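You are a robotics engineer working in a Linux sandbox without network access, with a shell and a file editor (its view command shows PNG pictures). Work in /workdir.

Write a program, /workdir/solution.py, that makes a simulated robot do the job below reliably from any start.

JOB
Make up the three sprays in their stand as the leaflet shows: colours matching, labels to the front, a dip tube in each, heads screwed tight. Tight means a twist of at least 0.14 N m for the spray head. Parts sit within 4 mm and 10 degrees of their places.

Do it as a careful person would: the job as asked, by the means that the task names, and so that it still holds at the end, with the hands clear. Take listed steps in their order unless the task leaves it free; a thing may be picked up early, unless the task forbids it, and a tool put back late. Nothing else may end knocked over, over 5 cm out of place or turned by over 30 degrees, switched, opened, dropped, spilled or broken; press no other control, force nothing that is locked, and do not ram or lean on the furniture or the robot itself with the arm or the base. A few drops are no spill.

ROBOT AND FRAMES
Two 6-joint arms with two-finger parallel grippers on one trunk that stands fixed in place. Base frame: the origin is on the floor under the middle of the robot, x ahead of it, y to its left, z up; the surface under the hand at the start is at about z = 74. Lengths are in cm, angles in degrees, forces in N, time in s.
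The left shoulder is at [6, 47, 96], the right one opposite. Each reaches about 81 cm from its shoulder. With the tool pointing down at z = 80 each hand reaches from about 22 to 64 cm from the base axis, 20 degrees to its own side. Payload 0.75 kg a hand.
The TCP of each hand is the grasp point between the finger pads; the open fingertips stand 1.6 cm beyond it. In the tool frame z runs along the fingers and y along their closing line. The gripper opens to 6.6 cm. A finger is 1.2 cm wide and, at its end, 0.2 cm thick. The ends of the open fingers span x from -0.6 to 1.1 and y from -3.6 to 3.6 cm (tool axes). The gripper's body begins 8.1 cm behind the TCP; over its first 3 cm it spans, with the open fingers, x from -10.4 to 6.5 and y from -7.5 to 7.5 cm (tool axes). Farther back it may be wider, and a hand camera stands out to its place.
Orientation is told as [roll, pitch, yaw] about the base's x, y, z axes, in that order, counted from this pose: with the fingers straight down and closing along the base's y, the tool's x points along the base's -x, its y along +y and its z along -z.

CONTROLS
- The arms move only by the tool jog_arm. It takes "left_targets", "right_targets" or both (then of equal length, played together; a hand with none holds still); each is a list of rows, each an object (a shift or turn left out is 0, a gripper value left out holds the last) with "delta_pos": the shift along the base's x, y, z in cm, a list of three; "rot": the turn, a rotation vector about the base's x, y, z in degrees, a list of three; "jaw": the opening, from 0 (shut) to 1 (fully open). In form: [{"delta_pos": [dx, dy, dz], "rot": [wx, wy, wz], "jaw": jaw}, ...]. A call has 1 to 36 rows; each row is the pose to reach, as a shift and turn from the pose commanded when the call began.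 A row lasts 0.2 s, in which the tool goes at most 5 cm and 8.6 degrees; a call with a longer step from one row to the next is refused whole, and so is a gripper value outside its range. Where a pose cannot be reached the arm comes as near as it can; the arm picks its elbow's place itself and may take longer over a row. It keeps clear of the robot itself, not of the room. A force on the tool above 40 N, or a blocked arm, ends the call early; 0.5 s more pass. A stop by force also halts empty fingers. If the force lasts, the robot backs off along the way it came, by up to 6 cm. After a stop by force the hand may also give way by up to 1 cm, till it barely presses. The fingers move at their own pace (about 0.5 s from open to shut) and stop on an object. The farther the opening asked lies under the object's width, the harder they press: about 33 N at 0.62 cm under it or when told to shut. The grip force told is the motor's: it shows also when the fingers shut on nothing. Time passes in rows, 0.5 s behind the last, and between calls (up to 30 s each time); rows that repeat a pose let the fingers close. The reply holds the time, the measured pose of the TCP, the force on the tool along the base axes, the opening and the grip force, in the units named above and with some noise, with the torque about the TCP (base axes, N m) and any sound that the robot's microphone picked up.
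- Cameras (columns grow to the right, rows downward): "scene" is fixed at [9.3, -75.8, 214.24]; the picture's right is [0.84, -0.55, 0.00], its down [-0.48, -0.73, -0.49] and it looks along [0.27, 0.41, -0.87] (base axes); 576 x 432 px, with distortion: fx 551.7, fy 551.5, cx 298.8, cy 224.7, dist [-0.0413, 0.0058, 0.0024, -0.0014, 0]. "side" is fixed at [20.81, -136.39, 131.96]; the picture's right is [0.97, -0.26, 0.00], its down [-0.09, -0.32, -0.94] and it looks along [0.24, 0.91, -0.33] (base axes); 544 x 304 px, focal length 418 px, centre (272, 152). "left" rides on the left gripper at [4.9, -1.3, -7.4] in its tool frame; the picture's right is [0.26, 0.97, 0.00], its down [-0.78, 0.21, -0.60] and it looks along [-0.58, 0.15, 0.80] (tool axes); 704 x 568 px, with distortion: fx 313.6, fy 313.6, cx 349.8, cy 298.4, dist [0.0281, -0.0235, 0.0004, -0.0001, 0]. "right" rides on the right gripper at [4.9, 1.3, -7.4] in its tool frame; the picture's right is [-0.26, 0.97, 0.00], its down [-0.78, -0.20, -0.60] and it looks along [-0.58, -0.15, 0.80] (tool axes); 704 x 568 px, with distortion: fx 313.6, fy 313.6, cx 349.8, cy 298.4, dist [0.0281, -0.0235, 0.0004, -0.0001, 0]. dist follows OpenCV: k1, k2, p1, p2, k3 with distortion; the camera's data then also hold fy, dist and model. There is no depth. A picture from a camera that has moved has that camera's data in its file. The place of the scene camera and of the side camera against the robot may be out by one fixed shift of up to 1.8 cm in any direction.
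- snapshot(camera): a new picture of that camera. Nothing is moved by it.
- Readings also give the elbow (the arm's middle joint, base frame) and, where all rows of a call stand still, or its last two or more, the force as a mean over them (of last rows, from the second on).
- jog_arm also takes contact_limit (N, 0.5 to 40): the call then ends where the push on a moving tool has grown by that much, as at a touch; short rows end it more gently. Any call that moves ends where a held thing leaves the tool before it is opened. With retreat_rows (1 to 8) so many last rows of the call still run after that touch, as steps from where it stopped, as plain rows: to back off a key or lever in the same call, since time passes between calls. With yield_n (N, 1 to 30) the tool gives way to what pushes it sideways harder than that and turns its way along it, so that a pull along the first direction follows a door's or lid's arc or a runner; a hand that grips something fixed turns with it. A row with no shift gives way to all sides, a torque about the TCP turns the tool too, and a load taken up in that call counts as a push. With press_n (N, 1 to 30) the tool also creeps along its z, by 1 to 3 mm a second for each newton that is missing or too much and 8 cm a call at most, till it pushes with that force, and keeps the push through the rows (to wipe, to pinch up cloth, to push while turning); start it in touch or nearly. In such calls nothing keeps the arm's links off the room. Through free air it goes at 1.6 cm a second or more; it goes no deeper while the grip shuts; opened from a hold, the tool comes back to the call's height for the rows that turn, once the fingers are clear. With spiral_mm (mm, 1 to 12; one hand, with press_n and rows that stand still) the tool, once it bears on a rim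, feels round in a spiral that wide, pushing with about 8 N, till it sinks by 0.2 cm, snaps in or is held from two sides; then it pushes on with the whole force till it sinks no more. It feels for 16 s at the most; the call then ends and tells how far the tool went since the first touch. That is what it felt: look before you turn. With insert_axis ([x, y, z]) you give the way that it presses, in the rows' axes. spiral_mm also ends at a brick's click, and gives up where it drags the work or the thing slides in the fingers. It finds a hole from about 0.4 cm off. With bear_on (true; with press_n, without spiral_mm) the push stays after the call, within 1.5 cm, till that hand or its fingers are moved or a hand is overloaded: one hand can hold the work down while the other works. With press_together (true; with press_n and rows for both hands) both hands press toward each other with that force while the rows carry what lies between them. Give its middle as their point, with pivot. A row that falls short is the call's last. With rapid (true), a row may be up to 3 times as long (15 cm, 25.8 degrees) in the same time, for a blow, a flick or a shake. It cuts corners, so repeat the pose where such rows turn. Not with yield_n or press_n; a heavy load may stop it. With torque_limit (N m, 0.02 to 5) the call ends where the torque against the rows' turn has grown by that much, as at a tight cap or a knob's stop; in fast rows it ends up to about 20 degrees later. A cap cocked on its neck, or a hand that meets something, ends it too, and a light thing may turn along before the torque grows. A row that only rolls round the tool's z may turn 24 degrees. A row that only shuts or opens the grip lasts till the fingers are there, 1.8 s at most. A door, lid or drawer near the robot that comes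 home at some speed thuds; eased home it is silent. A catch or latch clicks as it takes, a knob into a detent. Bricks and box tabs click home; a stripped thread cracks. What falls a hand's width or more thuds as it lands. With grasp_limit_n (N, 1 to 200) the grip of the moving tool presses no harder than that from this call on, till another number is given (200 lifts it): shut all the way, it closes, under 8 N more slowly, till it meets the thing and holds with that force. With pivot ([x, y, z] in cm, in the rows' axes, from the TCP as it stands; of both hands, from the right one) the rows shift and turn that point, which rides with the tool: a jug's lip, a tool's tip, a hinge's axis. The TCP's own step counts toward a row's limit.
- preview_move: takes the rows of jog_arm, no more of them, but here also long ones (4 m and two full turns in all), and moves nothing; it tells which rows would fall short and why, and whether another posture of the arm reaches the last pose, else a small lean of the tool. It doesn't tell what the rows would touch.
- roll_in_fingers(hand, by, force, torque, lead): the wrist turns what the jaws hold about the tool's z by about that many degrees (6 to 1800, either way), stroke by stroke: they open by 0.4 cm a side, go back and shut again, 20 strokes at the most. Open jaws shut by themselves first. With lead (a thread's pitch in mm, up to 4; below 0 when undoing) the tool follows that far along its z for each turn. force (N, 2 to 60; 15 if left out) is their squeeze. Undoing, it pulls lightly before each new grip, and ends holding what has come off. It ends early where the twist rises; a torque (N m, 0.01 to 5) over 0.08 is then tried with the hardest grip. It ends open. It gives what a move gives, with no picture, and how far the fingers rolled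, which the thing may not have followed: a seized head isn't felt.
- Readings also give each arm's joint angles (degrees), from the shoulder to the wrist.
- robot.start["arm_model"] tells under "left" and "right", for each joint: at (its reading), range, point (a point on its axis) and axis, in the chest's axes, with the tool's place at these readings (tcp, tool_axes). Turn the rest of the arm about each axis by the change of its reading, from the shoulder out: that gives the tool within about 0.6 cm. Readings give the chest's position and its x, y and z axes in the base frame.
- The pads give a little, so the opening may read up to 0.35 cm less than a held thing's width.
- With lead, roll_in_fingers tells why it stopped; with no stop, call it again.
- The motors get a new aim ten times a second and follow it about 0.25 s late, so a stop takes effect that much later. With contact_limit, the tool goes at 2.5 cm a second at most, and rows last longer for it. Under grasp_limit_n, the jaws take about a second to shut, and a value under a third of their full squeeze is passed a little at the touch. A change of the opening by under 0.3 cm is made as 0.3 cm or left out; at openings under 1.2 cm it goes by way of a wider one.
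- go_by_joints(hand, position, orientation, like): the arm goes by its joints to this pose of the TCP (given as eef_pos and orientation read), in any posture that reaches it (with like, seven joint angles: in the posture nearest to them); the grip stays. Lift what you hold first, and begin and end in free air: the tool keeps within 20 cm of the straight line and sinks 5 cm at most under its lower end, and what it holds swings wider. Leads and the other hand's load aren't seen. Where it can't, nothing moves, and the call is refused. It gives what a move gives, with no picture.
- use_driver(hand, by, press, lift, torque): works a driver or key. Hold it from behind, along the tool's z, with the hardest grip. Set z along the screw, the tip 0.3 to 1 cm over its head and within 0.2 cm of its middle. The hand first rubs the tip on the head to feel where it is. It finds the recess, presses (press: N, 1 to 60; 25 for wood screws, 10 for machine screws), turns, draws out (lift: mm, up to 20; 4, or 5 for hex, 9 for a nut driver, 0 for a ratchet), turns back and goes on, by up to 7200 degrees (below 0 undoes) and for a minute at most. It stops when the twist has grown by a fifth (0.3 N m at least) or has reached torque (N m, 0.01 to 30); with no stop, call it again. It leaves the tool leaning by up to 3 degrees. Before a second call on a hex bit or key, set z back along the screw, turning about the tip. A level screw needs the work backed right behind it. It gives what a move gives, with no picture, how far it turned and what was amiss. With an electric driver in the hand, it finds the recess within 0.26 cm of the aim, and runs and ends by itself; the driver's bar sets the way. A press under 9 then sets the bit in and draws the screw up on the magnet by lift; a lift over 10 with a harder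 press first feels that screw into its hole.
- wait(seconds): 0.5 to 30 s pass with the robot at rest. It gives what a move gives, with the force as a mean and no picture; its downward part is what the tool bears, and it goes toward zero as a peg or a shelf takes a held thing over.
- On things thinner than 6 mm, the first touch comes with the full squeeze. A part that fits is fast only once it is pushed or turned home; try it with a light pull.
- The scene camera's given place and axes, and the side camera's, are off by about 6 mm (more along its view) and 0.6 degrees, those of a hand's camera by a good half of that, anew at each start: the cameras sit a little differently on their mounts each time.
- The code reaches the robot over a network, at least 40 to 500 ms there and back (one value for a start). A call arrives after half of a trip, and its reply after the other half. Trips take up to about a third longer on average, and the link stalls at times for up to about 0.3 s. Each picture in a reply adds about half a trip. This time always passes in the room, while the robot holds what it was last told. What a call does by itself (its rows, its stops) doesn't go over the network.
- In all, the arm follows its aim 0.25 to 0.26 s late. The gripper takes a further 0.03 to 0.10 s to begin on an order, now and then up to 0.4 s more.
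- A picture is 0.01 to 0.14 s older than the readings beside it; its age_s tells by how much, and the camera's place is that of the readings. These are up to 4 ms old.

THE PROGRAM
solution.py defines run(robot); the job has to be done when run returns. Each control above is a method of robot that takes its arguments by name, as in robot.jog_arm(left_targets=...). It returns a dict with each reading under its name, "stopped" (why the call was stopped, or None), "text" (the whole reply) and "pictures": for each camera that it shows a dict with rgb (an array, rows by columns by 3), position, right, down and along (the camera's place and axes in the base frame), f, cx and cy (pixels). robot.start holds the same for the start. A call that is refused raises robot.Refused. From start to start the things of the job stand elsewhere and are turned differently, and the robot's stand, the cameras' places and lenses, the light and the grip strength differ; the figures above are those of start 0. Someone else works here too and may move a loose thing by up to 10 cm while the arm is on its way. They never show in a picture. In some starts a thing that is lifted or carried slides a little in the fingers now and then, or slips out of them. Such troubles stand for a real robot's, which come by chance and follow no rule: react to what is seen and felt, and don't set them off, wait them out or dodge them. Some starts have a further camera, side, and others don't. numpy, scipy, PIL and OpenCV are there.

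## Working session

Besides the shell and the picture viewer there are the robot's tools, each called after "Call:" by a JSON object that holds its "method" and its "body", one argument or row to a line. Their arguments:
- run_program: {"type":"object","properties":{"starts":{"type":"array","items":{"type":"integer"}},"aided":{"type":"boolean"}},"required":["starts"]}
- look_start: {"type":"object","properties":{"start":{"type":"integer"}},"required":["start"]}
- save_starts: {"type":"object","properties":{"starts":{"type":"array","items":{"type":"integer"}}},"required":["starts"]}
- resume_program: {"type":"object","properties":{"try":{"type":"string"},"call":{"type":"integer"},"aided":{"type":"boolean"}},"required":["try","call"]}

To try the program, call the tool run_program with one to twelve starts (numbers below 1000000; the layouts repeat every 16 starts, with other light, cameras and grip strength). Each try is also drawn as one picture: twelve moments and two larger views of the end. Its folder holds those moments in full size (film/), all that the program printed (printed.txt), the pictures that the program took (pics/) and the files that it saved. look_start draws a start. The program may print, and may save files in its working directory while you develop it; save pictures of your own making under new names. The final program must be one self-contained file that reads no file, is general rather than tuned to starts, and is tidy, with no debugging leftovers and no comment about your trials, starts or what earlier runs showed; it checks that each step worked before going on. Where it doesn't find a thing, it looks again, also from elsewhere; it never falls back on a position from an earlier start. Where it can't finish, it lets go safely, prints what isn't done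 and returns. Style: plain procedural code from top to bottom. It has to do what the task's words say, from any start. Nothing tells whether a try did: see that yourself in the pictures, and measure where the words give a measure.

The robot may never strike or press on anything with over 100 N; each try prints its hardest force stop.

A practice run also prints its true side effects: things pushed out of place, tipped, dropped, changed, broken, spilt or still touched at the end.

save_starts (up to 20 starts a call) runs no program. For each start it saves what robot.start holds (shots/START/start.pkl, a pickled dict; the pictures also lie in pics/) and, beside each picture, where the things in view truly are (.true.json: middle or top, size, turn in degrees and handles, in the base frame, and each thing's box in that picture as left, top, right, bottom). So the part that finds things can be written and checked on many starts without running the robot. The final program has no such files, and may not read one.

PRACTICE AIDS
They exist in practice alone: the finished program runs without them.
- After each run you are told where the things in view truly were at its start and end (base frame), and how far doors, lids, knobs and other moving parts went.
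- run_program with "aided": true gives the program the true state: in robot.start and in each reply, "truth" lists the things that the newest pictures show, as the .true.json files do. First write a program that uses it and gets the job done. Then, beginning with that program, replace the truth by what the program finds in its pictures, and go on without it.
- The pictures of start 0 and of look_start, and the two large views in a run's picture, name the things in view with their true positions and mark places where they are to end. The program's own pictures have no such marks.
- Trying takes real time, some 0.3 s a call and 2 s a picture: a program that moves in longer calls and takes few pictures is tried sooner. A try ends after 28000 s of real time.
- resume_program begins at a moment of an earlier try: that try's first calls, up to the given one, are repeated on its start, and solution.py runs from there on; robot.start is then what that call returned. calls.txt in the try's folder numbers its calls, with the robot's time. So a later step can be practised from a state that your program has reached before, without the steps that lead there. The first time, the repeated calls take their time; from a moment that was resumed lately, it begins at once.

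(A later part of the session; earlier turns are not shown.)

```bash
cd /workdir && cat src/p3_world.py src/p4_vision.py
```

```text
# ---------------------------------------------------------------- world model
# Every node (arm, hand, camera, thing) has a pose in its parent and six error terms in one
# covariance matrix, so that a picture corrects the things and the arms together.

nodes = {}
state = {}
JOINT_DOUBT = (0.8, 0.6, 0.6, 3.0, 1.8, 3.2)
HAND_DOUBT = np.array([0.3, 0.3, 0.3, 0.1, 0.1, 0.12])


class Trouble(Exception):
    """A step did not work; the job looks again and goes on."""


def add_node(name, parent, pose, doubt, **more):
    if name not in nodes:
        nodes[name] = {"slot": slice(len(state["cov"]), len(state["cov"]) + 6)}
        state["cov"] = np.pad(state["cov"], (0, 6))
    nodes[name].update(more)
    reset_node(name, parent, pose, doubt)


def reset_node(name, parent, pose, doubt):
    slot = nodes[name]["slot"]
    nodes[name].update(parent=parent, pose=pose)
    state["cov"][slot] = state["cov"][:, slot] = 0
    add_doubt(name, doubt)


def add_doubt(name, doubt):
    slot = nodes[name]["slot"]
    state["cov"][slot, slot] += np.diag(np.square(doubt))


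def world(name):
    return EYE if name is None else world(nodes[name]["parent"]) @ nodes[name]["pose"]


def lineage(name):
    return [] if name is None else [name] + lineage(nodes[name]["parent"])


def sensitivity(name, frame):
    """How the error terms move a node, as a nudge in the axes of frame."""
    out = np.zeros((6, len(state["cov"])))
    for link in lineage(name):
        node = nodes[link]
        if "offset" in node:
            frames = arm_frames(node["hand"], joints(node["hand"]) + node["offset"])
            axes = [adjoint(inv(frame) @ joint)[:, axis] for joint, axis in zip(frames, (2, 1, 1, 0, 1, 0))]
            out[:, node["slot"]] = np.array(axes).T * MIRROR[node["hand"]]
        else:
            out[:, node["slot"]] = adjoint(inv(frame) @ world(link))
    return out


def relative_sensitivity(name, base):
    frame = world(name)
    return sensitivity(name, frame) - sensitivity(base, frame)


def correct(sense, prior, step, posterior):
    """Spread a measured step, whose covariance went from prior to posterior, over all nodes."""
    gain = state["cov"] @ sense.T @ inv(prior)
    change = gain @ step
    cov = state["cov"] - gain @ (prior - posterior) @ gain.T
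    state["cov"] = (cov + cov.T) / 2
    for node in nodes.values():
        if "offset" in node:
            node["offset"] = node["offset"] + change[node["slot"]]
            node["pose"] = forward(node["hand"], joints(node["hand"]) + node["offset"])
        else:
            node["pose"] = node["pose"] @ nudge(change[node["slot"]])


def constrain(name, base, pose, doubt):
    """Tell the model that a node lies at pose in base, give or take doubt."""
    sense = relative_sensitivity(name, base)
    prior = sense @ state["cov"] @ sense.T + 1e-8 * np.eye(6)
    gain = prior @ inv(prior + np.diag(np.square(doubt)))
    correct(sense, prior, gain @ difference(inv(world(base)) @ world(name), pose), prior - gain @ prior)


def reparent(name, parent):
    """Hand a node over to another parent, keeping its place and what is known of it."""
    mix = np.eye(len(state["cov"]))
    mix[nodes[name]["slot"]] = relative_sensitivity(name, parent)
    state["cov"] = mix @ state["cov"] @ mix.T
    nodes[name].update(pose=inv(world(parent)) @ world(name), parent=parent)


def things(kind=None):
    return [name for name, node in nodes.items() if node.get("found") and kind in (None, node["kind"])]


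def held(hand):
    return next((name for name in things() if nodes[name]["parent"] == hand), None)


def joints(hand):
    return np.array(state["reading"][hand + "_joint angles"])[[0, 1, 3, 4, 5, 6]]


def finger_gap(hand):
    return state["reading"][hand + "_finger_gap"]


def take_reading(reply):
    """Follow the arms' readings; what was known of a hand's small errors fades as it moves."""
    state["reading"] = reply
    for hand in HANDS:
        arm, node = nodes[hand + " arm"], nodes[hand]
        pose = forward(hand, joints(hand) + arm["offset"])
        moved = difference(arm["pose"], pose)
        keep = math.exp(-norm(moved[:3]) / 150 - norm(moved[3:]) / 40)
        arm["pose"], node["pose"] = pose, nudge(keep * difference(EYE, node["pose"]))
        state["cov"][node["slot"]] *= keep
        state["cov"][:, node["slot"]] *= keep
        add_doubt(hand, HAND_DOUBT * math.sqrt(1 - keep ** 2))


def camera_pose(picture):
    pose = shift(*picture["position"])
    left, _, right = np.linalg.svd(np.array([picture["right"], picture["down"], picture["along"]]).T)
    pose[:3, :3] = left @ right
    return pose


def begin(robot):
    nodes.clear()
    state.update(robot=robot, reading=robot.start, cov=np.zeros((0, 0)), slack={hand: np.zeros(6) for hand in HANDS},
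                 chance=np.random.default_rng(0))
    for hand in HANDS:
        pose = forward(hand, joints(hand))
        add_node(hand + " arm", None, pose, JOINT_DOUBT, hand=hand, offset=np.zeros(6))
        add_node(hand, hand + " arm", EYE, HAND_DOUBT)
        add_node(hand + " camera", hand, inv(pose) @ camera_pose(robot.start["pictures"][hand]), (0.3,) * 6)


# ---------------------------------------------------------------- fitting shapes to pictures

TABLE_COLOUR = np.array([207.0, 200.0, 175.0])


def make_view(hand, picture):
    """A picture without distortion, its colours balanced on the table top."""
    lens = np.array([[picture["f"], 0, picture["cx"]], [0, picture.get("fy", picture["f"]), picture["cy"]], [0, 0, 1]])
    rgb = picture["rgb"]
    maps = cv2.initUndistortRectifyMap(lens, np.array(picture.get("dist", [0.0] * 5)), None, lens, rgb.shape[1::-1], cv2.CV_32FC1)
    rgb = cv2.remap(rgb, *maps, cv2.INTER_CUBIC, borderMode=cv2.BORDER_REPLICATE)
    view = {"hand": hand, "camera": hand + " camera", "lens": lens, "image": cv2.GaussianBlur(rgb.astype(np.float32), (0, 0), 0.7)}
    pixels, seen = locate(view, box(np.arange(24, 60, 1.5), np.arange(-50, 42, 1.5), [TABLE]))
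    colours = sample(view["image"], pixels[seen]) + 1
    tint = np.log(colours / colours[:, 1:2] / TABLE_COLOUR * 200)
    beige = (colours[:, 1] > 90) & (abs(tint[:, 0] - tint[:, 2]) < 0.13) & (abs(tint[:, 0] + tint[:, 2]) < 0.13)
    node = nodes[view["camera"]]
    node["tints"] = np.vstack([node.get("tints", np.zeros((1, 3))), tint[beige & (colours.max(1) < 245)]])[-5000:]
    level = np.percentile(colours[beige, 1], 65) if beige.sum() > 15 else 200
    view["glare"] = ramp(view["image"].max(-1), 240, 252)
    view["image"] *= (200 / level / np.exp(np.median(node["tints"], 0))).astype(np.float32)
    return view


def project(view, points):
    return points[:, :2] / points[:, 2:] * np.diag(view["lens"])[:2] + view["lens"][:2, 2]


def in_picture(view, pixels, border=5):
    return ((pixels > border) & (pixels < np.array(view["image"].shape[1::-1]) - 1 - border)).all(1)


def locate(view, points):
    """The pixels of points of the base frame, and which of them lie in the picture."""
    points = apply(inv(world(view["camera"])), points)
    pixels = project(view, np.c_[points[:, :2], np.maximum(points[:, 2], 1)])
    return pixels, (points[:, 2] > 1) & in_picture(view, pixels)


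def sample(image, pixels):
    return np.stack([ndimage.map_coordinates(image[..., k], [pixels[..., 1], pixels[..., 0]], order=1, mode="nearest")
                     for k in range(3)], -1)


def likeness(paint, colours):
    """How much each colour looks like the paint, from 0 to 1."""
    red, green, blue = np.moveaxis(colours, -1, 0) / (colours.max(-1) + 12)
    cool = blue - red
    if paint == "green":
        return ramp(green - np.maximum(red, 1.03 * blue), 0.06, 0.2)
    if paint == "blue":
        return ramp(cool, 0.33, 0.5) * ramp(blue - green, 0.03, 0.12)
    if paint == "pink":
        return ramp(red - green, 0.12, 0.25) * ramp(blue - green, -0.02, 0.05)
    if paint == "grey":
        return ramp(cool, -0.07, 0.02) * ramp(cool, 0.5, 0.35) * ramp(abs(2 * green - red - blue), 0.3, 0.18) * ramp(colours[..., 0], 190, 160)
    if paint == "white":
        return ramp(cool, -0.11, -0.06) * ramp(cool, 0.13, 0.07) * ramp(abs(green - red), 0.12, 0.07) * ramp(colours[..., 1], 70, 110)
    return ramp(colours.max(-1), 105, 75) * ramp(np.ptp(colours, axis=-1), 30, 15)


CONTRAST = {"green": (-0.5, 1, -0.5), "blue": (-1, 0, 1), "pink": (0.5, -1, 0.5), "grey": (-1, 0, 0),
            "white": (-1, 0, 1.4), "black": (0, -1, 0)}


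def silhouette(view, piece, pose):
    """The corners of a part's outline in the picture: their numbers and their pixels."""
    points = apply(pose, piece["points"])
    ahead = np.flatnonzero(points[:, 2] > 0.8)
    if len(ahead) < 3:
        return None
    pixels = project(view, points[ahead])
    order = cv2.convexHull(pixels.astype(np.float32), returnPoints=False)[:, 0]
    return (ahead[order], pixels[order]) if len(order) > 2 else None


def depth_inside(polygon, pixels):
    sides = np.roll(polygon, -1, 0) - polygon
    normals = np.c_[sides[:, 1], -sides[:, 0]] / (norm(sides, axis=1)[:, None] + 1e-9)
    return -(pixels @ normals.T - (normals * polygon).sum(1)).max(1)


def entry_depth(piece, pose, rays):
    normals = piece["planes"][:, :3] @ pose[:3, :3].T
    slopes = rays @ normals.T
    return np.where(slopes < -1e-9, (normals @ pose[:3, 3] - piece["planes"][:, 3]) / np.minimum(slopes, -1e-9), -np.inf).max(1)


def screens(view, without=()):
    """Every part that may hide something in this view, with its pose in the camera and its silhouette."""
    to_camera = inv(world(view["camera"]))
    shapes = [(nodes[name]["parts"], name) for name in things() if name not in without]
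    shapes += [(finger_shape(finger_gap(hand)), hand) for hand in HANDS if hand not in without]
    placed = [(piece, to_camera @ world(name)) for parts, name in shapes for piece in parts]
    placed += [(PALM, to_camera @ world(OTHER[view["hand"]]))]
    return [(piece, pose, shape[1]) for piece, pose in placed if (shape := silhouette(view, piece, pose))]


def outline(view, parts, pose, others, margin=3.0, spacing=4.0):
    """Points along the visible outline of a shape: part, point, pixel and outward normal of each."""
    shapes = [silhouette(view, piece, pose) for piece in parts]
    rows = [np.zeros((0, 8))]
    for k, (piece, shape) in enumerate(zip(parts, shapes)):
        if shape and piece["paint"]:
            corners, pixels = piece["points"][shape[0]], shape[1]
            sides = np.roll(pixels, -1, 0) - pixels
            lengths = norm(sides, axis=1) + 1e-9
            ends = np.cumsum(lengths)
            along = np.arange(spacing / 2, min(ends[-1], 20000), spacing)
            first = np.searchsorted(ends, along)
            second = (first + 1) % len(pixels)
            share = (1 - (ends[first] - along) / lengths[first])[:, None]
            depths = apply(pose, corners)[:, 2:]
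            deep_share = share * depths[first] / (share * depths[first] + (1 - share) * depths[second])
            rows.append(np.c_[np.full(len(along), k), corners[first] + deep_share * (corners[second] - corners[first]),
                              pixels[first] + share * sides[first], (sides[:, ::-1] * (1, -1) / lengths[:, None])[first]])
    rows = np.vstack(rows)
    rows = rows[in_picture(view, rows[:, 4:6])]
    owner, points, pixels, normals = rows[:, 0].astype(int), rows[:, 1:4], rows[:, 4:6], rows[:, 6:]
    paints = np.array([str(piece["paint"]) for piece in parts])[owner]
    in_camera, shown = apply(pose, points), np.ones(len(rows), bool)
    covers = [(piece, pose, shape[1], k, 1.5, 0) for k, (piece, shape) in enumerate(zip(parts, shapes)) if shape]
    for piece, place, polygon, k, step, slack in covers + [(*other, -1, 0, margin) for other in others]:
        near = shown & (owner != k) & ((pixels > polygon.min(0) - 20) & (pixels < polygon.max(0) + 20)).all(1)
        if near.any():
            near[near] = depth_inside(polygon, (pixels + step * normals)[near]) > -slack
            behind = entry_depth(piece, place, in_camera[near] / in_camera[near, 2:]) > in_camera[near, 2] - 0.05
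            shown[near] = behind & (paints[near] != piece["paint"])
    in_camera = in_camera[shown]
    pull = np.c_[normals[shown], -(normals[shown] * in_camera[:, :2]).sum(1) / in_camera[:, 2]]
    pull = (pull * view["lens"][0, 0] / in_camera[:, 2:]) @ pose[:3, :3]
    return {"part": owner[shown], "paint": paints[shown], "pixel": pixels[shown], "normal": normals[shown],
            "slope": np.c_[np.cross(points[shown], pull) * np.pi / 180, pull]}


def find_edges(view, marks, reach):
    """For each outline point, how far along its normal the paint ends, and how clearly."""
    steps = np.arange(-reach - 4, reach + 5.0)
    colours = sample(view["image"], marks["pixel"][:, None] + steps[:, None] * marks["normal"][:, None])
    offsets, weights = np.zeros((2, len(colours)))
    inner = np.arange(4, len(steps) - 4)
    for paint in set(marks["paint"]):
        chosen = marks["paint"] == paint
        like, level = likeness(paint, colours[chosen]), colours[chosen] @ CONTRAST[paint]
        change = sum(like[:, inner - k] - like[:, inner + k] for k in (2, 3, 4)) / 3
        before, fall, after = (level[:, inner + k - 1] - level[:, inner + k + 1] for k in (-1, 0, 1))
        score = ramp(change, 0.2, 0.6) * ramp(fall, 3, 20) * (fall >= np.maximum(before, after))
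        best = np.arange(len(score)), (score * (1 - 0.4 * (steps[inner] / reach) ** 2) * (1 + 0.002 * fall)).argmax(1)
        fine = 0.5 * (after - before)[best] / np.maximum((2 * fall - before - after)[best], 1e-6)
        offsets[chosen], weights[chosen] = steps[inner][best[1]] + np.clip(fine, -1, 1), score[best]
    return offsets, weights


def fit(view, parts, expected, prior, others, start=None):
    """Fit a shape's outline to the picture; expected is its pose in the camera, prior the covariance of that."""
    pose = expected if start is None else start
    slopes = outline(view, parts, pose, others)["slope"]
    if len(slopes) < 12:
        return None
    reach = min(36, 5 + 2.5 * np.sqrt(np.percentile(((slopes @ prior) * slopes).sum(1), 80)))
    stiffness = inv(prior)
    for reach in [r for r in (36, 26, 18, 13, 9, 6) if r <= reach + 2] + [4, 3, 3]:
        marks = outline(view, parts, pose, others, 3 + reach / 3)
        offsets, weights = find_edges(view, marks, reach)
        slopes, step, scale = marks["slope"], np.zeros(6), max(0.8, reach / 3)
        pull = stiffness @ difference(expected, pose)
        for width, power in ((2, 1), (1, 1), (1, 2), (1, 2), (1, 2)):
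            trust = weights / (1 + ((offsets - slopes @ step) / (scale * width)) ** 2) ** power / (2 * scale) ** 2
            information = slopes.T @ (slopes * trust[:, None]) + stiffness
            step = np.linalg.solve(information, slopes.T @ (trust * offsets) - pull)
        pose = pose @ nudge(step)
    good = (weights > 0.2) & (abs(offsets - slopes @ step) < 1.5)
    step = difference(expected, pose)
    return {"pose": pose, "step": step, "cov": inv(information), "count": len(good), "good": good.sum(),
            "share": good.sum() / max(len(good), 1), "surprise": math.sqrt(step @ stiffness @ step), "marks": marks, "hits": good}
```

```bash
cd /workdir && cat src/p5_motion.py dev/aid.py dev/e2.py
```

```text
# ---------------------------------------------------------------- motion

PLAY = np.array([0.2, 1.2, 0.35, 0.2, 0.2, 0.22])
JOINT_SWEEP = np.array([0.9, 0.9, 0.7, 0.3, 0.35, 0.15])
OPEN = 6.6


def sag(q):
    """How far the joints hang behind their aim under the arm's weight."""
    reach = UPPER_ARM * math.sin(math.radians(q[1] + CRANK)) + FOREARM * math.sin(math.radians(q[1] + q[2]))
    return np.array([0, 0.037 * reach - 0.35, 0, 0, 0.15, 0])


def posture(hand, pose, spare=0.0):
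    """The joint readings at which the tool truly is at pose, or None."""
    q = inverse(hand, pose @ inv(nodes[hand]["pose"]))
    if q is not None:
        q = q - nodes[hand + " arm"]["offset"]
        if (q > JOINT_LOW + spare).all() and (q < JOINT_HIGH - spare).all():
            return q
    return None


def load_balls(name, in_tool):
    balls = nodes[name]["balls"]
    return np.c_[apply(in_tool, balls[:, :3]), balls[:, 3]]


def carried(hand):
    return [load_balls(name, inv(world(hand)) @ world(name)) for name in things() if hand in lineage(name)]


def arm_balls(hand, postures, balls):
    """Centres and radii of the balls given in the tool frame, then of those that cover the arm."""
    frames = arm_frames(hand, np.atleast_2d(postures) + nodes[hand + " arm"]["offset"])
    tool = frames[6] @ nodes[hand]["pose"]
    centres = balls[:, :3] @ tool[:, :3, :3].transpose(0, 2, 1) + tool[:, None, :3, 3]
    shoulder, elbow, wrist = (frames[i][:, None, :3, 3] for i in (1, 2, 4))
    share = np.linspace(0, 0.85, 6)[:, None]
    links = [elbow + share * (wrist - elbow), elbow + share[1:] * (shoulder - elbow)]
    return np.concatenate([centres] + links, 1), np.r_[balls[:, 3], np.full(11, 4.5)]


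def room(centres, radii, ignore=()):
    """For each set of balls, the least distance to the table and to the things on it."""
    least = centres[..., 2] - radii - ground(centres) if TABLE not in ignore else np.full(centres.shape[:-1], 99.0)
    for name in things():
        if name in ignore or set(lineage(name)) & {*HANDS}:
            continue
        local = apply(inv(world(name)), centres)
        for piece in nodes[name]["parts"]:
            out = abs(local - piece["middle"]) - piece["half"]
            least = np.minimum(least, norm(np.maximum(out, 0), axis=-1) + np.minimum(out.max(-1), 0) - radii)
    return least.min(-1)


def clearance(hand, postures, balls, ignore=(), alone=False):
    centres, radii = arm_balls(hand, postures, balls)
    least = room(centres, radii, ignore)
    if not alone:
        other = OTHER[hand]
        far, far_radii = arm_balls(other, joints(other), np.vstack([hand_balls(OPEN)] + carried(other)))
        apart = (cdist(centres.reshape(-1, 3), far[0]) - far_radii).min(1).reshape(len(centres), -1) - radii
        least = np.minimum(least, apart.min(1) - 2)
    return least


def sweep(first, second):
    return norm((second - first) * JOINT_SWEEP)


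def route(hand, goal, margin=2.0):
    """Postures that lead to goal with room to spare, or None."""
    balls = np.vstack([hand_balls(finger_gap(hand))] + carried(hand))
    ends = np.array([joints(hand), goal])
    at_ends = clearance(hand, ends, balls)

    def is_clear(postures):
        from_ends = cdist(postures * JOINT_SWEEP, ends * JOINT_SWEEP)
        needed = np.minimum((at_ends - 0.25 + 0.15 * from_ends).min(1), margin)
        return clearance(hand, postures, balls) >= needed

    def between(first, second):
        return np.linspace(first, second, 2 + int(sweep(first, second) / 1.5))

    if is_clear(between(*ends)).all():
        return [goal]
    stops = []
    for pose in forward(hand, ends + nodes[hand + " arm"]["offset"]):
        inward = (SHOULDER[hand] - pose[:3, 3]) * (1, 1, 0) / norm((SHOULDER[hand] - pose[:3, 3])[:2])
        stops += [posture(hand, shift(*(back * inward + (0, 0, up))) @ pose) for up in (0, 3, 6, 10, 15, 20) for back in (0, 4, 10)]
    stops = [q for q in stops if q is not None]
    for spread in (6, 12, 25):
        guesses = np.linspace(*ends, 80) + state["chance"].normal(size=(80, 6)) * spread * (0.7, 1, 1, 1, 1.2, 1.5)
        stops += list(np.clip(guesses, JOINT_LOW + 2, JOINT_HIGH - 2))
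        stops = [q for q, clear in zip(stops, is_clear(np.array(stops))) if clear]
        points = np.array([*ends, *stops])
        cost = cdist(points * JOINT_SWEEP, points * JOINT_SWEEP)
        queue, done, checks = [(0.0, 0.0, (0,))], set(), 0
        while queue and checks < 500:
            _, spent, path = heapq.heappop(queue)
            if path[-1] in done:
                continue
            checks += 1
            if len(path) > 1 and not is_clear(between(points[path[-2]], points[path[-1]])).all():
                continue
            if path[-1] == 1:
                return list(points[list(path[1:])])
            done.add(path[-1])
            for k in set(range(len(points))) - done:
                total = spent + cost[path[-1], k] + 3
                heapq.heappush(queue, (total + 1.5 * cost[k, 1], total, path + (k,)))
    return None


def jog(hand, postures, pace=4.0, gap=None, touch=False, **options):
    """Drive the arm through postures at pace cm a row, leading each joint by its play.

    Returns why the robot stopped early, or None."""
    path = [joints(hand)]
    for q in postures:
        path += list(np.linspace(path[-1], q, 2 + int(sweep(path[-1], q) / 0.3))[1:])
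    slack, aims = state["slack"][hand], []
    for before, q in zip(path[:1] + path, path):
        slack = np.clip(slack - 10 * (q - before), -PLAY, PLAY) if aims else slack
        aims.append(q - sag(q) - slack)
    poses, kept = forward(hand, np.array(aims)), [0]
    for k in range(2, len(aims)):
        step = difference(poses[kept[-1]], poses[k])
        if norm(forward(hand, path[k])[:3, 3] - forward(hand, path[kept[-1]])[:3, 3]) > pace \
                or norm(step[3:]) > 4.8 or norm(step[:3]) > 8.2 or sweep(path[kept[-1]], path[k]) > 2 * pace:
            kept.append(k - 1)
    kept.append(len(aims) - 1)
    for first in range(0, len(kept) - 1, 36):
        chunk = kept[first:first + 37]
        rows = [{"delta_pos": (poses[k] - poses[chunk[0]])[:3, 3].tolist(),
                 "rot": rotation_vector(poses[k][:3, :3] @ poses[chunk[0]][:3, :3].T).tolist()} for k in chunk[1:]]
        if gap is not None:
            rows[0]["jaw"] = gap / OPEN
        reply = state["robot"].jog_arm(**{hand + "_targets": rows}, **options)
        take_reading(reply)
        if reply["stopped"] or "out of reach" in reply["text"]:
            state["slack"] = {side: -sag(joints(side)) for side in HANDS}
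            return reply["stopped"] or "out of reach"
    moved = abs(joints(hand) - path[0]) > 0.25
    left_over = joints(hand) - sag(joints(hand)) - aims[-1]
    state["slack"][hand] = left_over if touch else np.where(moved, slack, np.clip(left_over, -PLAY, PLAY))
    return None


def line(hand, first, second, spare=0.0):
    """Postures along the straight way between two poses of the tool, or None."""
    step = difference(first, second)
    count = 1 + int(max(norm(step[3:]), norm(step[:3]) / 5))
    postures = [posture(hand, first @ nudge(step * k / count), spare) for k in range(1, count + 1)]
    if any(q is None for q in postures) or any(sweep(*pair) > 12 for pair in zip(postures, postures[1:])):
        return None
    return postures


def slide(hand, pose, pace=2.0, **options):
    postures = line(hand, world(hand), pose, -5)
    if postures is None or sweep(joints(hand), postures[0]) > 12:
        raise Trouble("the way is out of the %s arm's reach" % hand)
    return jog(hand, postures, pace, **options)


def settle(hand, pose, within=0.12, tries=4):
    """Go straight to pose and take out what the soft joints leave over."""
    for _ in range(tries):
        if slide(hand, pose):
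            raise Trouble("the %s hand met something" % hand)
        error = difference(world(hand), pose)
        if norm(error[3:]) < within and norm(error[:3]) < 0.8:
            break


def travel(hand, goal, gap=None):
    """Go to a posture by a clear way."""
    postures = route(hand, goal)
    if postures is None:
        raise Trouble("no clear way for the %s hand" % hand)
    if jog(hand, postures, 2.5 if held(hand) else 4.0, gap):
        raise Trouble("the %s hand was stopped on its way" % hand)


def set_fingers(hand, gap, force=200):
    row = {"jaw": gap / OPEN}
    take_reading(state["robot"].jog_arm(**{hand + "_targets": [row] * 3}, grasp_limit_n=force))


# ---- development aids
import pickle, time
np.set_printoptions(precision=2, suppress=True, linewidth=200)
LOG=[]
def ground(c): return TABLE+0*c[...,2]
def P(p,o=(0,0,0)): return shift(*p)@turn(2,o[2])@turn(1,o[1])@turn(0,o[0])@DOWN
def add_thing(name,kind,colour,pose,doubt=(1,1,1,.1,.1,.1)):
    parts=shape_of(kind,colour)
    add_node(name,None,pose,doubt,kind=kind,colour=colour,parts=parts,balls=shape_balls(parts),found=True)
def raw(c,tag=''):
    r=state['robot'].snapshot(camera=c)
    state['truth']=r.get('truth')
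    LOG.append(dict(tag=tag,cam=c,pic=r['pictures'][c],read={k:v for k,v in state['reading'].items() if k not in('pictures','arm_model')},truth=r.get('truth'),slack=dict(state['slack'])))
    return r
def save(): pickle.dump(LOG,open('log.pkl','wb'))
def tpose(t):
    M=shift(t['centre'][0],t['centre'][1],t['foot_top_z'][0])@turn(2,t['yaw'])
    return M@shift(0.95) if t['name']=='spray head' else M
def show(h,tag=''):
    r=state['reading']; print(tag,h[0],'t',r['time_s'],'p',world(h)[:3,3],'o',r[h+'_orientation'],'slack',state['slack'][h],'F',r[h+'_ft_force'],'T',r[h+'_wrist_torque'],'gap',r[h+'_finger_gap'],r[h+'_finger_force'],'stop',r['stopped'])
def run(robot):
    begin(robot); state['chance']=np.random.default_rng(1)
    try: go(robot)
    finally: save()
def go(robot):
    rng=np.random.default_rng(2)
    for c in HANDS: raw(c,'start')
    for h,y in(('left',50),('right',-50)): travel(h,posture(h,P([28,y,108])))
    raw('scene'); T=robot.start['truth']+state['truth']
    K={'spray stand':'stand','refill bottle':'bottle','dip tube':'tube','spray head':'head'}
    for t in T:
        if t['name'] in K and not any(norm(world(n)[:2,3]-tpose(t)[:2,3])<2 for n in things()): add_thing('t%d'%len(things()),K[t['name']],'green',tpose(t))
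    st=world(things('stand')[0])
    for h in HANDS:
        cam=nodes[h+' camera']['pose']; n=0
        while n<14:
            p=np.array([rng.uniform(22,50),rng.uniform(-35,35),rng.uniform(92,108)])
            if p[0]>36 and p[1]<-5 and p[2]<104: continue
            M=shift(*p)@turn(2,rng.uniform(-180,180))@nudge([*rng.uniform(-25,25,2),0,0,0,0])@DOWN
            q=posture(h,M,4)
            if q is None or clearance(h,q,hand_balls(6.6))[0]<5: continue
            X=apply(inv(M@cam)@st,box((-15,-7,0,7,15),(-4,4),(2,))); uv=X[:,:2]/X[:,2:]*313.6+(350,298)
            if (X[:,2]<5).any() or X[5,2]>40: continue
            ok=(uv[:,0]>10)&(uv[:,0]<694)&(uv[:,1]>10)&(uv[:,1]<558)&((uv[:,1]<200)|(abs(uv[:,0]-350)<90))
            if ok.mean()<.85: continue
            if route(h,q) is None: continue
            travel(h,q); n+=1
            print(h,'miss',joints(h)-q,difference(world(h),M)[3:]); raw(h,'far')
            if n%3==0:
                for dz in(1.5,-1.5):
                    G=shift(0,0,dz)@world(h)
                    if posture(h,G) is None: continue
                    slide(h,G); print('   small',difference(world(h),G)); raw(h,'small')
        travel(h,posture(h,P([28,50 if h=='left' else -50,108])))
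        if robot.start['time_s']==0 and abs(st[0,3]-51.3)<.2:
            for g in(5,4,3,2.3,1.1,0):
                set_fingers(h,g); raw(h,'gap')
            set_fingers(h,6.6)
```

```bash
cd /workdir && cat dev/off.py dev/shp.py dev/ba1.py dev/lay.py; python3 dev/lay.py
```

```text
"""offline loading of the solution's parts"""
import sys,glob,pickle,os
sys.path.insert(0,'/workdir/dev')
from lm import mont
for f in sorted(glob.glob('/workdir/src/p*.py'))+['/workdir/dev/aid.py']: exec(compile(open(f).read(),f,'exec'),globals())
class Fake:
    def __init__(s,start): s.start=start
def loadrun(d): return pickle.load(open(glob.glob('/workdir/runs/'+d+'*')[0]+'/log.pkl','rb'))
def beginlog(L):
    st=dict(L[0]['read']); st['pictures']={}
    base=L[0]['read']
    for h in HANDS:
        l=[l for l in L if l['cam']==h][0]; p=dict(l['pic'])
        Q=lambda r: np.array(r[h+'_joint angles'])[[0,1,3,4,5,6]]
        C=forward(h,Q(base))@inv(forward(h,Q(l['read'])))@camera_pose(p)
        p.update(position=C[:3,3],right=C[:3,0],down=C[:3,1],along=C[:3,2]); st['pictures'][h]=p
    begin(Fake(st))
def drawfits(view,fs,sc=1,gain=1.2,polys=()):
    im=cv2.resize((255*np.clip(view['image']/255.,0,1)**(1/gain)).astype(np.uint8),None,fx=sc,fy=sc,interpolation=cv2.INTER_CUBIC)
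    for p in polys: cv2.polylines(im,[np.int32((p+.5)*sc)],True,(0,255,255))
    for f in fs:
        if f is None: continue
        for p,g in zip(f['marks']['pixel'],f['hits']):
            p=(p+.5)*sc-.5; cv2.circle(im,(int(round(p[0])),int(round(p[1]))),1 if sc>1 else 0,(255,255,0) if g else (255,0,0),-1)
    return im
def cropfit(view,f,sc=2,w=400,h=400,fs=None):
    S=f['marks']['pixel']; c=((S.max(0)+S.min(0))/2).astype(int); im=np.pad(drawfits(view,fs or [f],sc),((h,h),(w,w),(0,0)))
    return im[sc*c[1]+h//2:sc*c[1]+h*3//2,sc*c[0]+w//2:sc*c[0]+w*3//2][::-1,::-1]
from off import *
def f_stand(x,c=None):
    L,W,t,p,a,b,H,la,z0,z1,pt,zb,ab,bb=x
    parts=[part(box(np.linspace(-L,L,17),(-W,W),(zb,t)),'grey')]
    for k,c in zip((-1,0,1),COLOURS):
        parts.append(part(np.vstack([box((k*p-ab,k*p+ab),(-bb,bb),[t]),box((k*p-a,k*p+a),(-b,b),[H])]),'grey'))
        parts.append(part(box((k*p-la,k*p+la),(-pt,-pt+.09),(z0,z1)),c))
    return parts
def f_bottle(x,c):
    a,b,pw,cr,cz,z1,a2,b2,z2,a3,b3,z3,a4,b4,z4,rn,H,pw2,pw3=x
    return [part(lathe((0,a-cr,b-cr,pw),(cz,a,b,pw),(z1,a,b,pw),(z2,a2,b2,pw2),(z3,a3,b3,pw3),(z4,a4,b4,2)),c),part(lathe((z4-.1,rn),(H,rn)),c)]
def f_head(x,c):
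    rc,z1,z2,rs,w,r=x[:6]; pr=np.reshape(x[6:18],(6,2)); nx,nz0,nz1,nw,z0=x[18:23]
    return [part(lathe((z0,rc),(z1,rc),(z2,rs+.1)),c),part(lathe((z2-.1,rs),(4.4,rs),count=24),c),part(slab(pr,w,r),c),
            part(slab([(-3.9,nz0),(-3.9,nz1),(nx,nz1),(nx,nz0)],nw,.2),'white'),part(box((-3.9,-2.4),(-.65,.65),(.5,4.8)),None)]
def f_tube(x,c=None):
    rf,z0,z1,rk,H,rt,rc,zc=x
    return [part(lathe((z0,rf),(z1,rf)),'white'),part(lathe((z1,rk),(H,rk),count=20),'white'),part(lathe((0,rt),(zc,rt),count=12),'white'),part(lathe((zc,rt),(z0,rc),count=20),'white')]
FN=dict(stand=f_stand,bottle=f_bottle,head=f_head,tube=f_tube)
X=dict(stand=np.array([15.8,4,1.15,11.27,3.54,2.5,4.2,2.6,1.93,3.48,2.58,0,3.5,2.45]),
 bottle=np.array([2.923,1.824,3.071,0.255,0.227,8.436,2.483,1.846,9.768,1.969,1.751,11.211,1.351,1.317,12.24,1.266,14.2,2.714,2.282]),
 head=np.array([1.72,3,3.3,1.1,1.15,.26,3.6,3.8,2.4,6.55,1.4,7,-4.1,7,-4.1,5,-.9,4,-5.3,5.2,6.8,.75,0.]),
 tube=np.array([1.2,13.3,13.45,.55,14.4,.25,.6,12.5]))
if os.path.exists('/workdir/dev/X.pkl'): X.update(pickle.load(open('/workdir/dev/X.pkl','rb')))
def shape_of(kind,colour=None): return FN[kind](X[kind],colour)
import off; off.shape_of=shape_of
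KIND={'spray stand':'stand','refill bottle':'bottle','dip tube':'tube','spray head':'head'}
def track(view,name,minshare=.5,parts=None):
    sense=relative_sensitivity(name,view['camera']); prior=sense@state['cov']@sense.T+np.diag([.2,.2,.2,.03,.03,.05])**2
    f=fit(view,parts or nodes[name]['parts'],inv(world(view['camera']))@world(name),prior,screens(view,[name]))
    if f and f['share']>minshare and f['surprise']<6: correct(sense,prior,f['step'],f['cov']); f['used']=True
    return f
from shp import *
import copy
RUNS=[]
for d in sorted(glob.glob('/workdir/runs/008_*')):
    L=pickle.load(open(d+'/log.pkl','rb')); beginlog(L)
    for l in L:
        for t in l['truth']:
            if t['name'] in KIND and not any(norm(world(n)[:2,3]-tpose(t)[:2,3])<2 for n in things()):
                k=KIND[t['name']]; add_thing(k+str(len(things(k))),k,'green',tpose(t),{'stand':(.01,.01,.3,.04,.04,.01),'bottle':(.01,.01,.3,.04,.04,.01),'tube':(1,1,.01,.15,.15,.01),'head':(.5,.5,.4,.2,.06,.01)}[k])
    cov0=state['cov'].copy(); pose0={n:nodes[n]['pose'].copy() for n in nodes}
    V=[]
    for i,l in enumerate(L):
        if l['tag']!='far': continue
        take_reading(l['read']); v=make_view(l['cam'],l['pic']); h=l['cam']
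        if sum(x['h']==h for x in V)<3: track(v,h,.5,finger_shape(finger_gap(h)))
        f=track(v,'stand0',.6); V.append(dict(h=h,read=l['read'],view=v,i=i,share=f['share']))
    votes={}
    for o in V:
        take_reading(o['read'])
        for n in things('bottle')+things('head'):
            p,s=locate(o['view'],apply(world(n),[(0,0,11 if 'bottle' in n else 6.5)]))
            if s[0]: votes[n]=votes.get(n,0)+np.array([likeness(c,sample(o['view']['image'],p))[0] for c in COLOURS])
    for n,vt in votes.items(): nodes[n]['colour']=COLOURS[vt.argmax()]; nodes[n]['parts']=shape_of(nodes[n]['kind'],nodes[n]['colour'])
    for o in V:
        take_reading(o['read']); o['seen']={}
        for n in things():
            f=track(o['view'],n,.5)
            if f: o['seen'][n]=(f['count'],f['share'],f['surprise'])
        o['local']=nodes[o['h']]['pose'].copy()
    print(d,{n:v.round(0) for n,v in votes.items()},[nodes[h+' arm']['offset'] for h in HANDS])
    for k in FN:
        a=np.array([s for o in V for n,s in o['seen'].items() if k in n]); print('  ',k,len(a),np.percentile(a,[10,50,90],axis=0).T.tolist() and np.percentile(a,[10,50,90],axis=0).T.ravel())
    for o in V: o['view']['image']=o['view']['image'].astype(np.float16); del o['view']['glare']
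    pickle.dump(dict(nodes=copy.deepcopy(nodes),cov0=cov0,pose0=pose0,V=V),open('/workdir/dev/ba_%s.pkl'%d.split('start')[1],'wb'))
import json,glob,pickle,numpy as np
for s in range(16):
    th={}
    for f in glob.glob(f'shots/{s}/pics/*.true.json')+glob.glob(f'shots/{s+16}/pics/*.true.json'):
        J=json.load(open(f))
        if s==0 and 'scene' in f and '/0/' in f: print(json.dumps(J)[:1500])
        L=J if isinstance(J,list) else J.get('things',J.get('truth'))
        for t in L:
            th[(t['name'],tuple(np.round(t['centre'],0)))]=t
    print('--',s)
    d={}
    for k,t in sorted(th.items()):
        d.setdefault(t['name'],[]).append('(%.1f %.1f %.1f y%s%s)'%(*t['centre'],t.get('yaw'),' t%s'%t['tilt'] if t.get('tilt',0)>3 else ''))
    for n,v in d.items(): print('  ',n,' '.join(v))
{"time_s": 0.0, "things": [{"name": "spray stand", "centre": [45.6, -13.0, 76.1], "size": [31.6, 8.0, 4.2], "yaw": -88.0, "tilt": 0, "foot_top_z": [74.0, 78.2], "box": [266, 213, 335, 294]}, {"name": "refill bottle", "centre": [40.7, 10.7, 81.9], "size": [5.9, 3.8, 14.2], "yaw": 176.0, "tilt": 0, "foot_top_z": [74.8, 89.0], "box": [222, 163, 244, 200]}, {"name": "dip tube", "centre": [45.9, 26.6, 82.0], "size": [2.4, 2.4, 14.4], "yaw": 92.0, "tilt": 1, "foot_top_z": [74.8, 89.2], "box": [215, 120, 223, 142]}, {"name": "refill bottle", "centre": [39.0, 29.7, 81.9], "size": [5.9, 3.8, 14.2], "yaw": -164.0, "tilt": 0, "foot_top_z": [74.8, 89.0], "box": [187, 121, 209, 160]}, {"name": "dip tube", "centre": [46.2, 19.1, 82.0], "size": [2.4, 2.4, 14.4], "yaw": 92.0, "tilt": 1, "foot_top_z": [74.8, 89.2], "box": [228, 136, 236, 158]}, {"name": "refill bottle", "centre": [37.0, 18.9, 81.9], "size": [5.9, 3.8, 14.2], "yaw": 7.0, "tilt": 0, "foot_top_z": [74.8, 89.0], "box": [198, 148,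 221, 187]}, {"name": "dip tube", "centre": [46.7, 11.9, 82.0], "size": [2.4, 2.4, 14.4], "yaw": 92.0, "tilt": 1, "foot_top_z": [74.8, 89.2], "box": [243, 151, 250, 175]}, {"name": "spray head", "centre": [33.7, -51.6, 79.7], "size": [8.7, 3.4, 7.0], "yaw": -34.0, "tilt": 0, "foot_top_z": [76.2, 83.2], "box": [317, 368, 352, 388]}, {"name": "spray head", "centre": [42.1, -39.0, 79.7], "size": [8.7, 3.4, 7.0], "yaw": -34.0, "tilt": 0, "foot_top_z": [76.2, 83.2], "box": [317, 309, 351, 328]}, {"name": "spra
-- 0
   bottle and tube board (40.8 19.1 77.0 y-88.0)
   dip tube (46.2 19.1 82.0 y92.0) (45.9 26.6 82.0 y92.0) (46.7 11.9 82.0 y92.0)
   refill bottle (37.0 18.9 81.9 y7.0) (39.0 29.7 81.9 y-164.0) (40.7 10.7 81.9 y176.0)
   spray head (33.7 -51.6 79.7 y-34.0) (39.6 -46.4 79.7 y-34.0) (42.1 -39.0 79.7 y-34.0)
   spray head board (39.5 -46.3 75.7 y-124.0)
   spray stand (45.6 -13.0 76.1 y-88.0)
-- 1
   dip tube (57.0 17.1 82.0 y85.0) (57.3 24.4 82.0 y85.0) (58.0 31.8 82.0 y85.0)
   refill bottle (44.2 32.4 81.9 y-28.0) (47.5 17.6 81.9 y-25.0) (52.6 32.6 81.9 y-75.0)
   spray head (45.3 -44.6 79.7 y0.0) (45.3 -29.4 79.7 y0.0) (47.3 -37.0 79.7 y0.0)
   spray head board (47.2 -37.0 75.7 y-90.0)
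   spray stand (51.3 -7.5 76.1 y-96.0)
-- 2
   bottle and tube board (39.2 11.5 77.0 y-95.0)
   dip tube (44.3 3.7 82.0 y85.0) (44.6 10.9 82.0 y85.0) (45.2 18.4 82.0 y85.0)
   refill bottle (32.6 2.7 81.9 y86.0) (35.5 11.8 81.9 y0.0) (36.1 19.5 81.9 y155.0)
   spray head (26.7 -62.4 79.7 y-32.0) (32.5 -57.0 79.7 y-32.0) (34.9 -49.5 79.7 y-32.0)
   spray head board (32.4 -57.0 75.7 y-122.0)
   spray leaflet (60.9 -56.4 87.3 y-91.0)
   spray stand (41.8 -18.4 76.1 y-88.0)
-- 3
   bottle and tube board (46.5 27.5 77.0 y-80.0)
   dip tube (50.4 35.7 82.0 y100.0) (51.8 28.3 82.0 y100.0) (53.3 21.2 82.0 y100.0)
   refill bottle (29.3 43.6 75.9 y47.0 t90) (42.7 26.8 81.9 y15.0) (47.3 18.3 81.9 y-62.0)
   spray head (46.2 -34.7 79.7 y25.0) (51.2 -40.8 79.7 y25.0) (52.6 -48.5 79.7 y25.0)
   spray head board (51.1 -40.8 75.7 y-65.0)
   spray stand (50.1 -2.8 76.1 y-87.0)
-- 4
   bottle and tube board (48.5 31.1 77.0 y-90.0)
   dip tube (54.2 23.7 82.0 y90.0) (53.9 30.9 82.0 y90.0) (53.9 38.4 82.0 y90.0)
   refill bottle (40.7 40.7 81.9 y88.0) (47.7 21.5 81.9 y0.0) (47.6 28.7 81.9 y59.0)
   spray head (44.4 -26.0 79.7 y26.0) (49.5 -32.0 79.7 y26.0) (51.0 -39.7 79.7 y26.0)
   spray head board (49.3 -32.0 75.7 y-64.0)
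   spray stand (53.0 9.2 76.1 y11.0)
-- 5
   bottle and tube board (43.3 25.6 77.0 y-80.0)
   dip tube (47.2 33.9 82.0 y100.0) (48.6 26.5 82.0 y100.0) (50.1 19.4 82.0 y100.0)
   refill bottle (27.2 19.2 75.9 y-90.0 t90) (40.4 36.4 81.9 y161.0) (42.9 24.2 81.9 y-176.0)
   spray head (50.0 -45.4 79.7 y-3.0) (50.9 -30.2 79.7 y-3.0) (52.4 -37.9 79.7 y-3.0)
   spray head board (52.3 -37.9 75.7 y-93.0)
   spray stand (48.7 -3.9 76.1 y-82.0)
-- 6
   bottle and tube board (41.4 23.6 77.0 y-92.0)
   dip tube (46.7 16.0 82.0 y88.0) (46.8 23.2 82.0 y88.0) (47.1 30.7 82.0 y88.0)
   refill bottle (37.6 23.7 81.9 y3.0) (38.9 3.8 76.3 y169.0 t91) (41.0 30.8 81.9 y31.0)
   spray head (29.8 -53.7 79.7 y-21.0) (34.4 -47.3 79.7 y-21.0) (35.2 -39.5 79.7 y-21.0)
   spray head board (34.3 -47.2 75.7 y-111.0)
   spray stand (44.3 -8.1 76.1 y-94.0)
-- 7
   bottle and tube board (38.1 16.8 77.0 y-89.0)
   dip tube (43.4 16.8 82.0 y91.0) (43.3 24.3 82.0 y91.0) (43.8 9.6 82.0 y91.0)
   refill bottle (32.1 8.6 81.9 y53.0) (34.3 16.8 81.9 y6.0) (34.2 24.5 81.9 y161.0)
   spray head (35.4 -58.2 79.7 y-10.0) (38.1 -43.3 79.7 y-10.0) (38.8 -51.1 79.7 y-10.0)
   spray leaflet (61.8 -37.3 87.3 y-89.0)
   spray stand (40.3 -12.7 76.1 y-89.0)
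-- 8
   bottle and tube board (46.8 25.5 77.0 y-84.0)
   dip tube (51.4 33.4 82.0 y96.0) (52.2 25.9 82.0 y96.0) (53.3 18.8 82.0 y96.0)
   refill bottle (38.5 34.8 81.9 y-2.0) (45.4 18.7 81.9 y12.0) (46.5 31.5 81.9 y-68.0)
   spray head (41.9 -43.6 79.7 y-16.0) (45.9 -36.9 79.7 y-16.0) (46.1 -29.0 79.7 y-16.0)
   spray head board (45.8 -36.9 75.7 y-106.0)
   spray stand (51.4 -4.4 76.1 y-82.0)
-- 9
   bottle and tube board (47.8 9.4 77.0 y-95.0)
   dip tube (52.8 1.6 82.0 y85.0) (53.1 8.8 82.0 y85.0) (53.8 16.3 82.0 y85.0)
   refill bottle (31.0 -0.9 75.9 y-88.0 t90) (41.0 1.8 81.9 y25.0) (44.7 30.6 75.9 y-8.0 t90)
   spray head (32.2 -44.3 79.7 y21.0) (36.8 -50.7 79.7 y21.0) (37.7 -58.5 79.7 y21.0)
   spray head board (36.7 -50.7 75.7 y-69.0)
   spray leaflet (74.4 -53.0 87.3 y-100.0)
   spray stand (43.2 -25.0 76.1 y151.0)
-- 10
   bottle and tube board (43.4 30.7 77.0 y-85.0)
   dip tube (48.2 38.4 82.0 y95.0) (48.8 31.0 82.0 y95.0) (49.6 23.8 82.0 y95.0)
   refill bottle (28.8 13.5 75.9 y-74.0 t90) (39.4 41.5 81.9 y119.0) (44.2 32.2 81.9 y93.0)
   spray head (38.4 -29.4 79.7 y26.0) (43.5 -35.4 79.7 y26.0) (45.0 -43.1 79.7 y26.0)
   spray stand (49.5 -0.4 76.1 y-84.0)
-- 11
   bottle and tube board (35.4 22.9 77.0 y-87.0)
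   dip tube (40.4 30.5 82.0 y93.0) (41.4 15.8 82.0 y93.0) (40.8 23.0 82.0 y93.0)
   refill bottle (29.0 32.4 81.9 y128.0) (31.6 22.7 81.9 y8.0) (34.1 15.3 81.9 y-40.0)
   spray head (39.0 -43.2 79.7 y-21.0) (43.5 -36.8 79.7 y-21.0) (44.4 -29.0 79.7 y-21.0)
   spray head board (43.4 -36.8 75.7 y-111.0)
   spray stand (45.7 -6.4 76.1 y38.0)
-- 12
   dip tube (52.8 17.4 82.0 y86.0) (53.0 24.6 82.0 y86.0) (53.5 32.1 82.0 y86.0)
   refill bottle (40.7 33.4 81.9 y2.0) (43.9 25.4 81.9 y1.0) (47.0 16.2 81.9 y-116.0)
   spray head (36.5 -46.1 79.7 y-8.0) (38.5 -31.1 79.7 y-8.0) (39.5 -38.9 79.7 y-8.0)
   spray head board (39.3 -38.8 75.7 y-98.0)
   spray stand (47.4 -6.4 76.1 y-94.0)
-- 13
   bottle and tube board (41.2 24.2 77.0 y-94.0)
   dip tube (46.3 16.5 82.0 y86.0) (46.6 23.7 82.0 y86.0) (47.1 31.2 82.0 y86.0)
   refill bottle (35.2 15.4 81.9 y-95.0) (35.2 15.5 81.9 y-95.0) (37.4 24.5 81.9 y1.0) (40.0 35.0 81.9 y140.0)
   spray head (33.5 -32.5 79.7 y17.0) (37.8 -47.0 79.7 y17.0) (37.6 -39.2 79.7 y17.0)
   spray head board (37.4 -39.2 75.7 y-73.0)
   spray stand (42.4 -6.0 76.1 y-94.0)
-- 14
   bottle and tube board (38.2 27.8 77.0 y-83.0)
   dip tube (42.7 35.8 82.0 y97.0) (43.6 28.3 82.0 y97.0) (44.7 21.1 82.0 y97.0)
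   refill bottle (31.1 38.4 81.9 y-157.0) (33.1 31.0 81.9 y98.0) (35.3 19.7 81.9 y-13.0)
   spray head (34.9 -24.6 79.7 y18.0) (39.2 -31.2 79.7 y18.0) (39.6 -39.1 79.7 y18.0)
   spray head board (39.0 -31.3 75.7 y-72.0)
   spray stand (45.7 -2.3 76.1 y14.0)
-- 15
   bottle and tube board (41.1 23.4 77.0 y-97.0)
   dip tube (45.8 15.4 82.0 y83.0) (45.8 15.5 82.0 y83.0) (46.4 22.7 82.0 y83.0) (47.3 30.1 82.0 y83.0)
   refill bottle (33.2 13.5 81.9 y-127.0) (39.3 23.7 81.9 y-59.0) (41.2 33.0 81.9 y173.0)
   spray head (32.5 -51.6 79.7 y-9.0) (32.6 -51.6 79.7 y-9.0) (35.0 -36.6 79.7 y-9.0) (35.8 -44.5 79.7 y-9.0)
   spray head board (35.6 -44.4 75.7 y-99.0)
   spray leaflet (62.2 -39.3 87.3 y-106.0)
   spray stand (42.5 -7.5 76.1 y-97.0) (42.5 -7.4 76.1 y-97.0)
```

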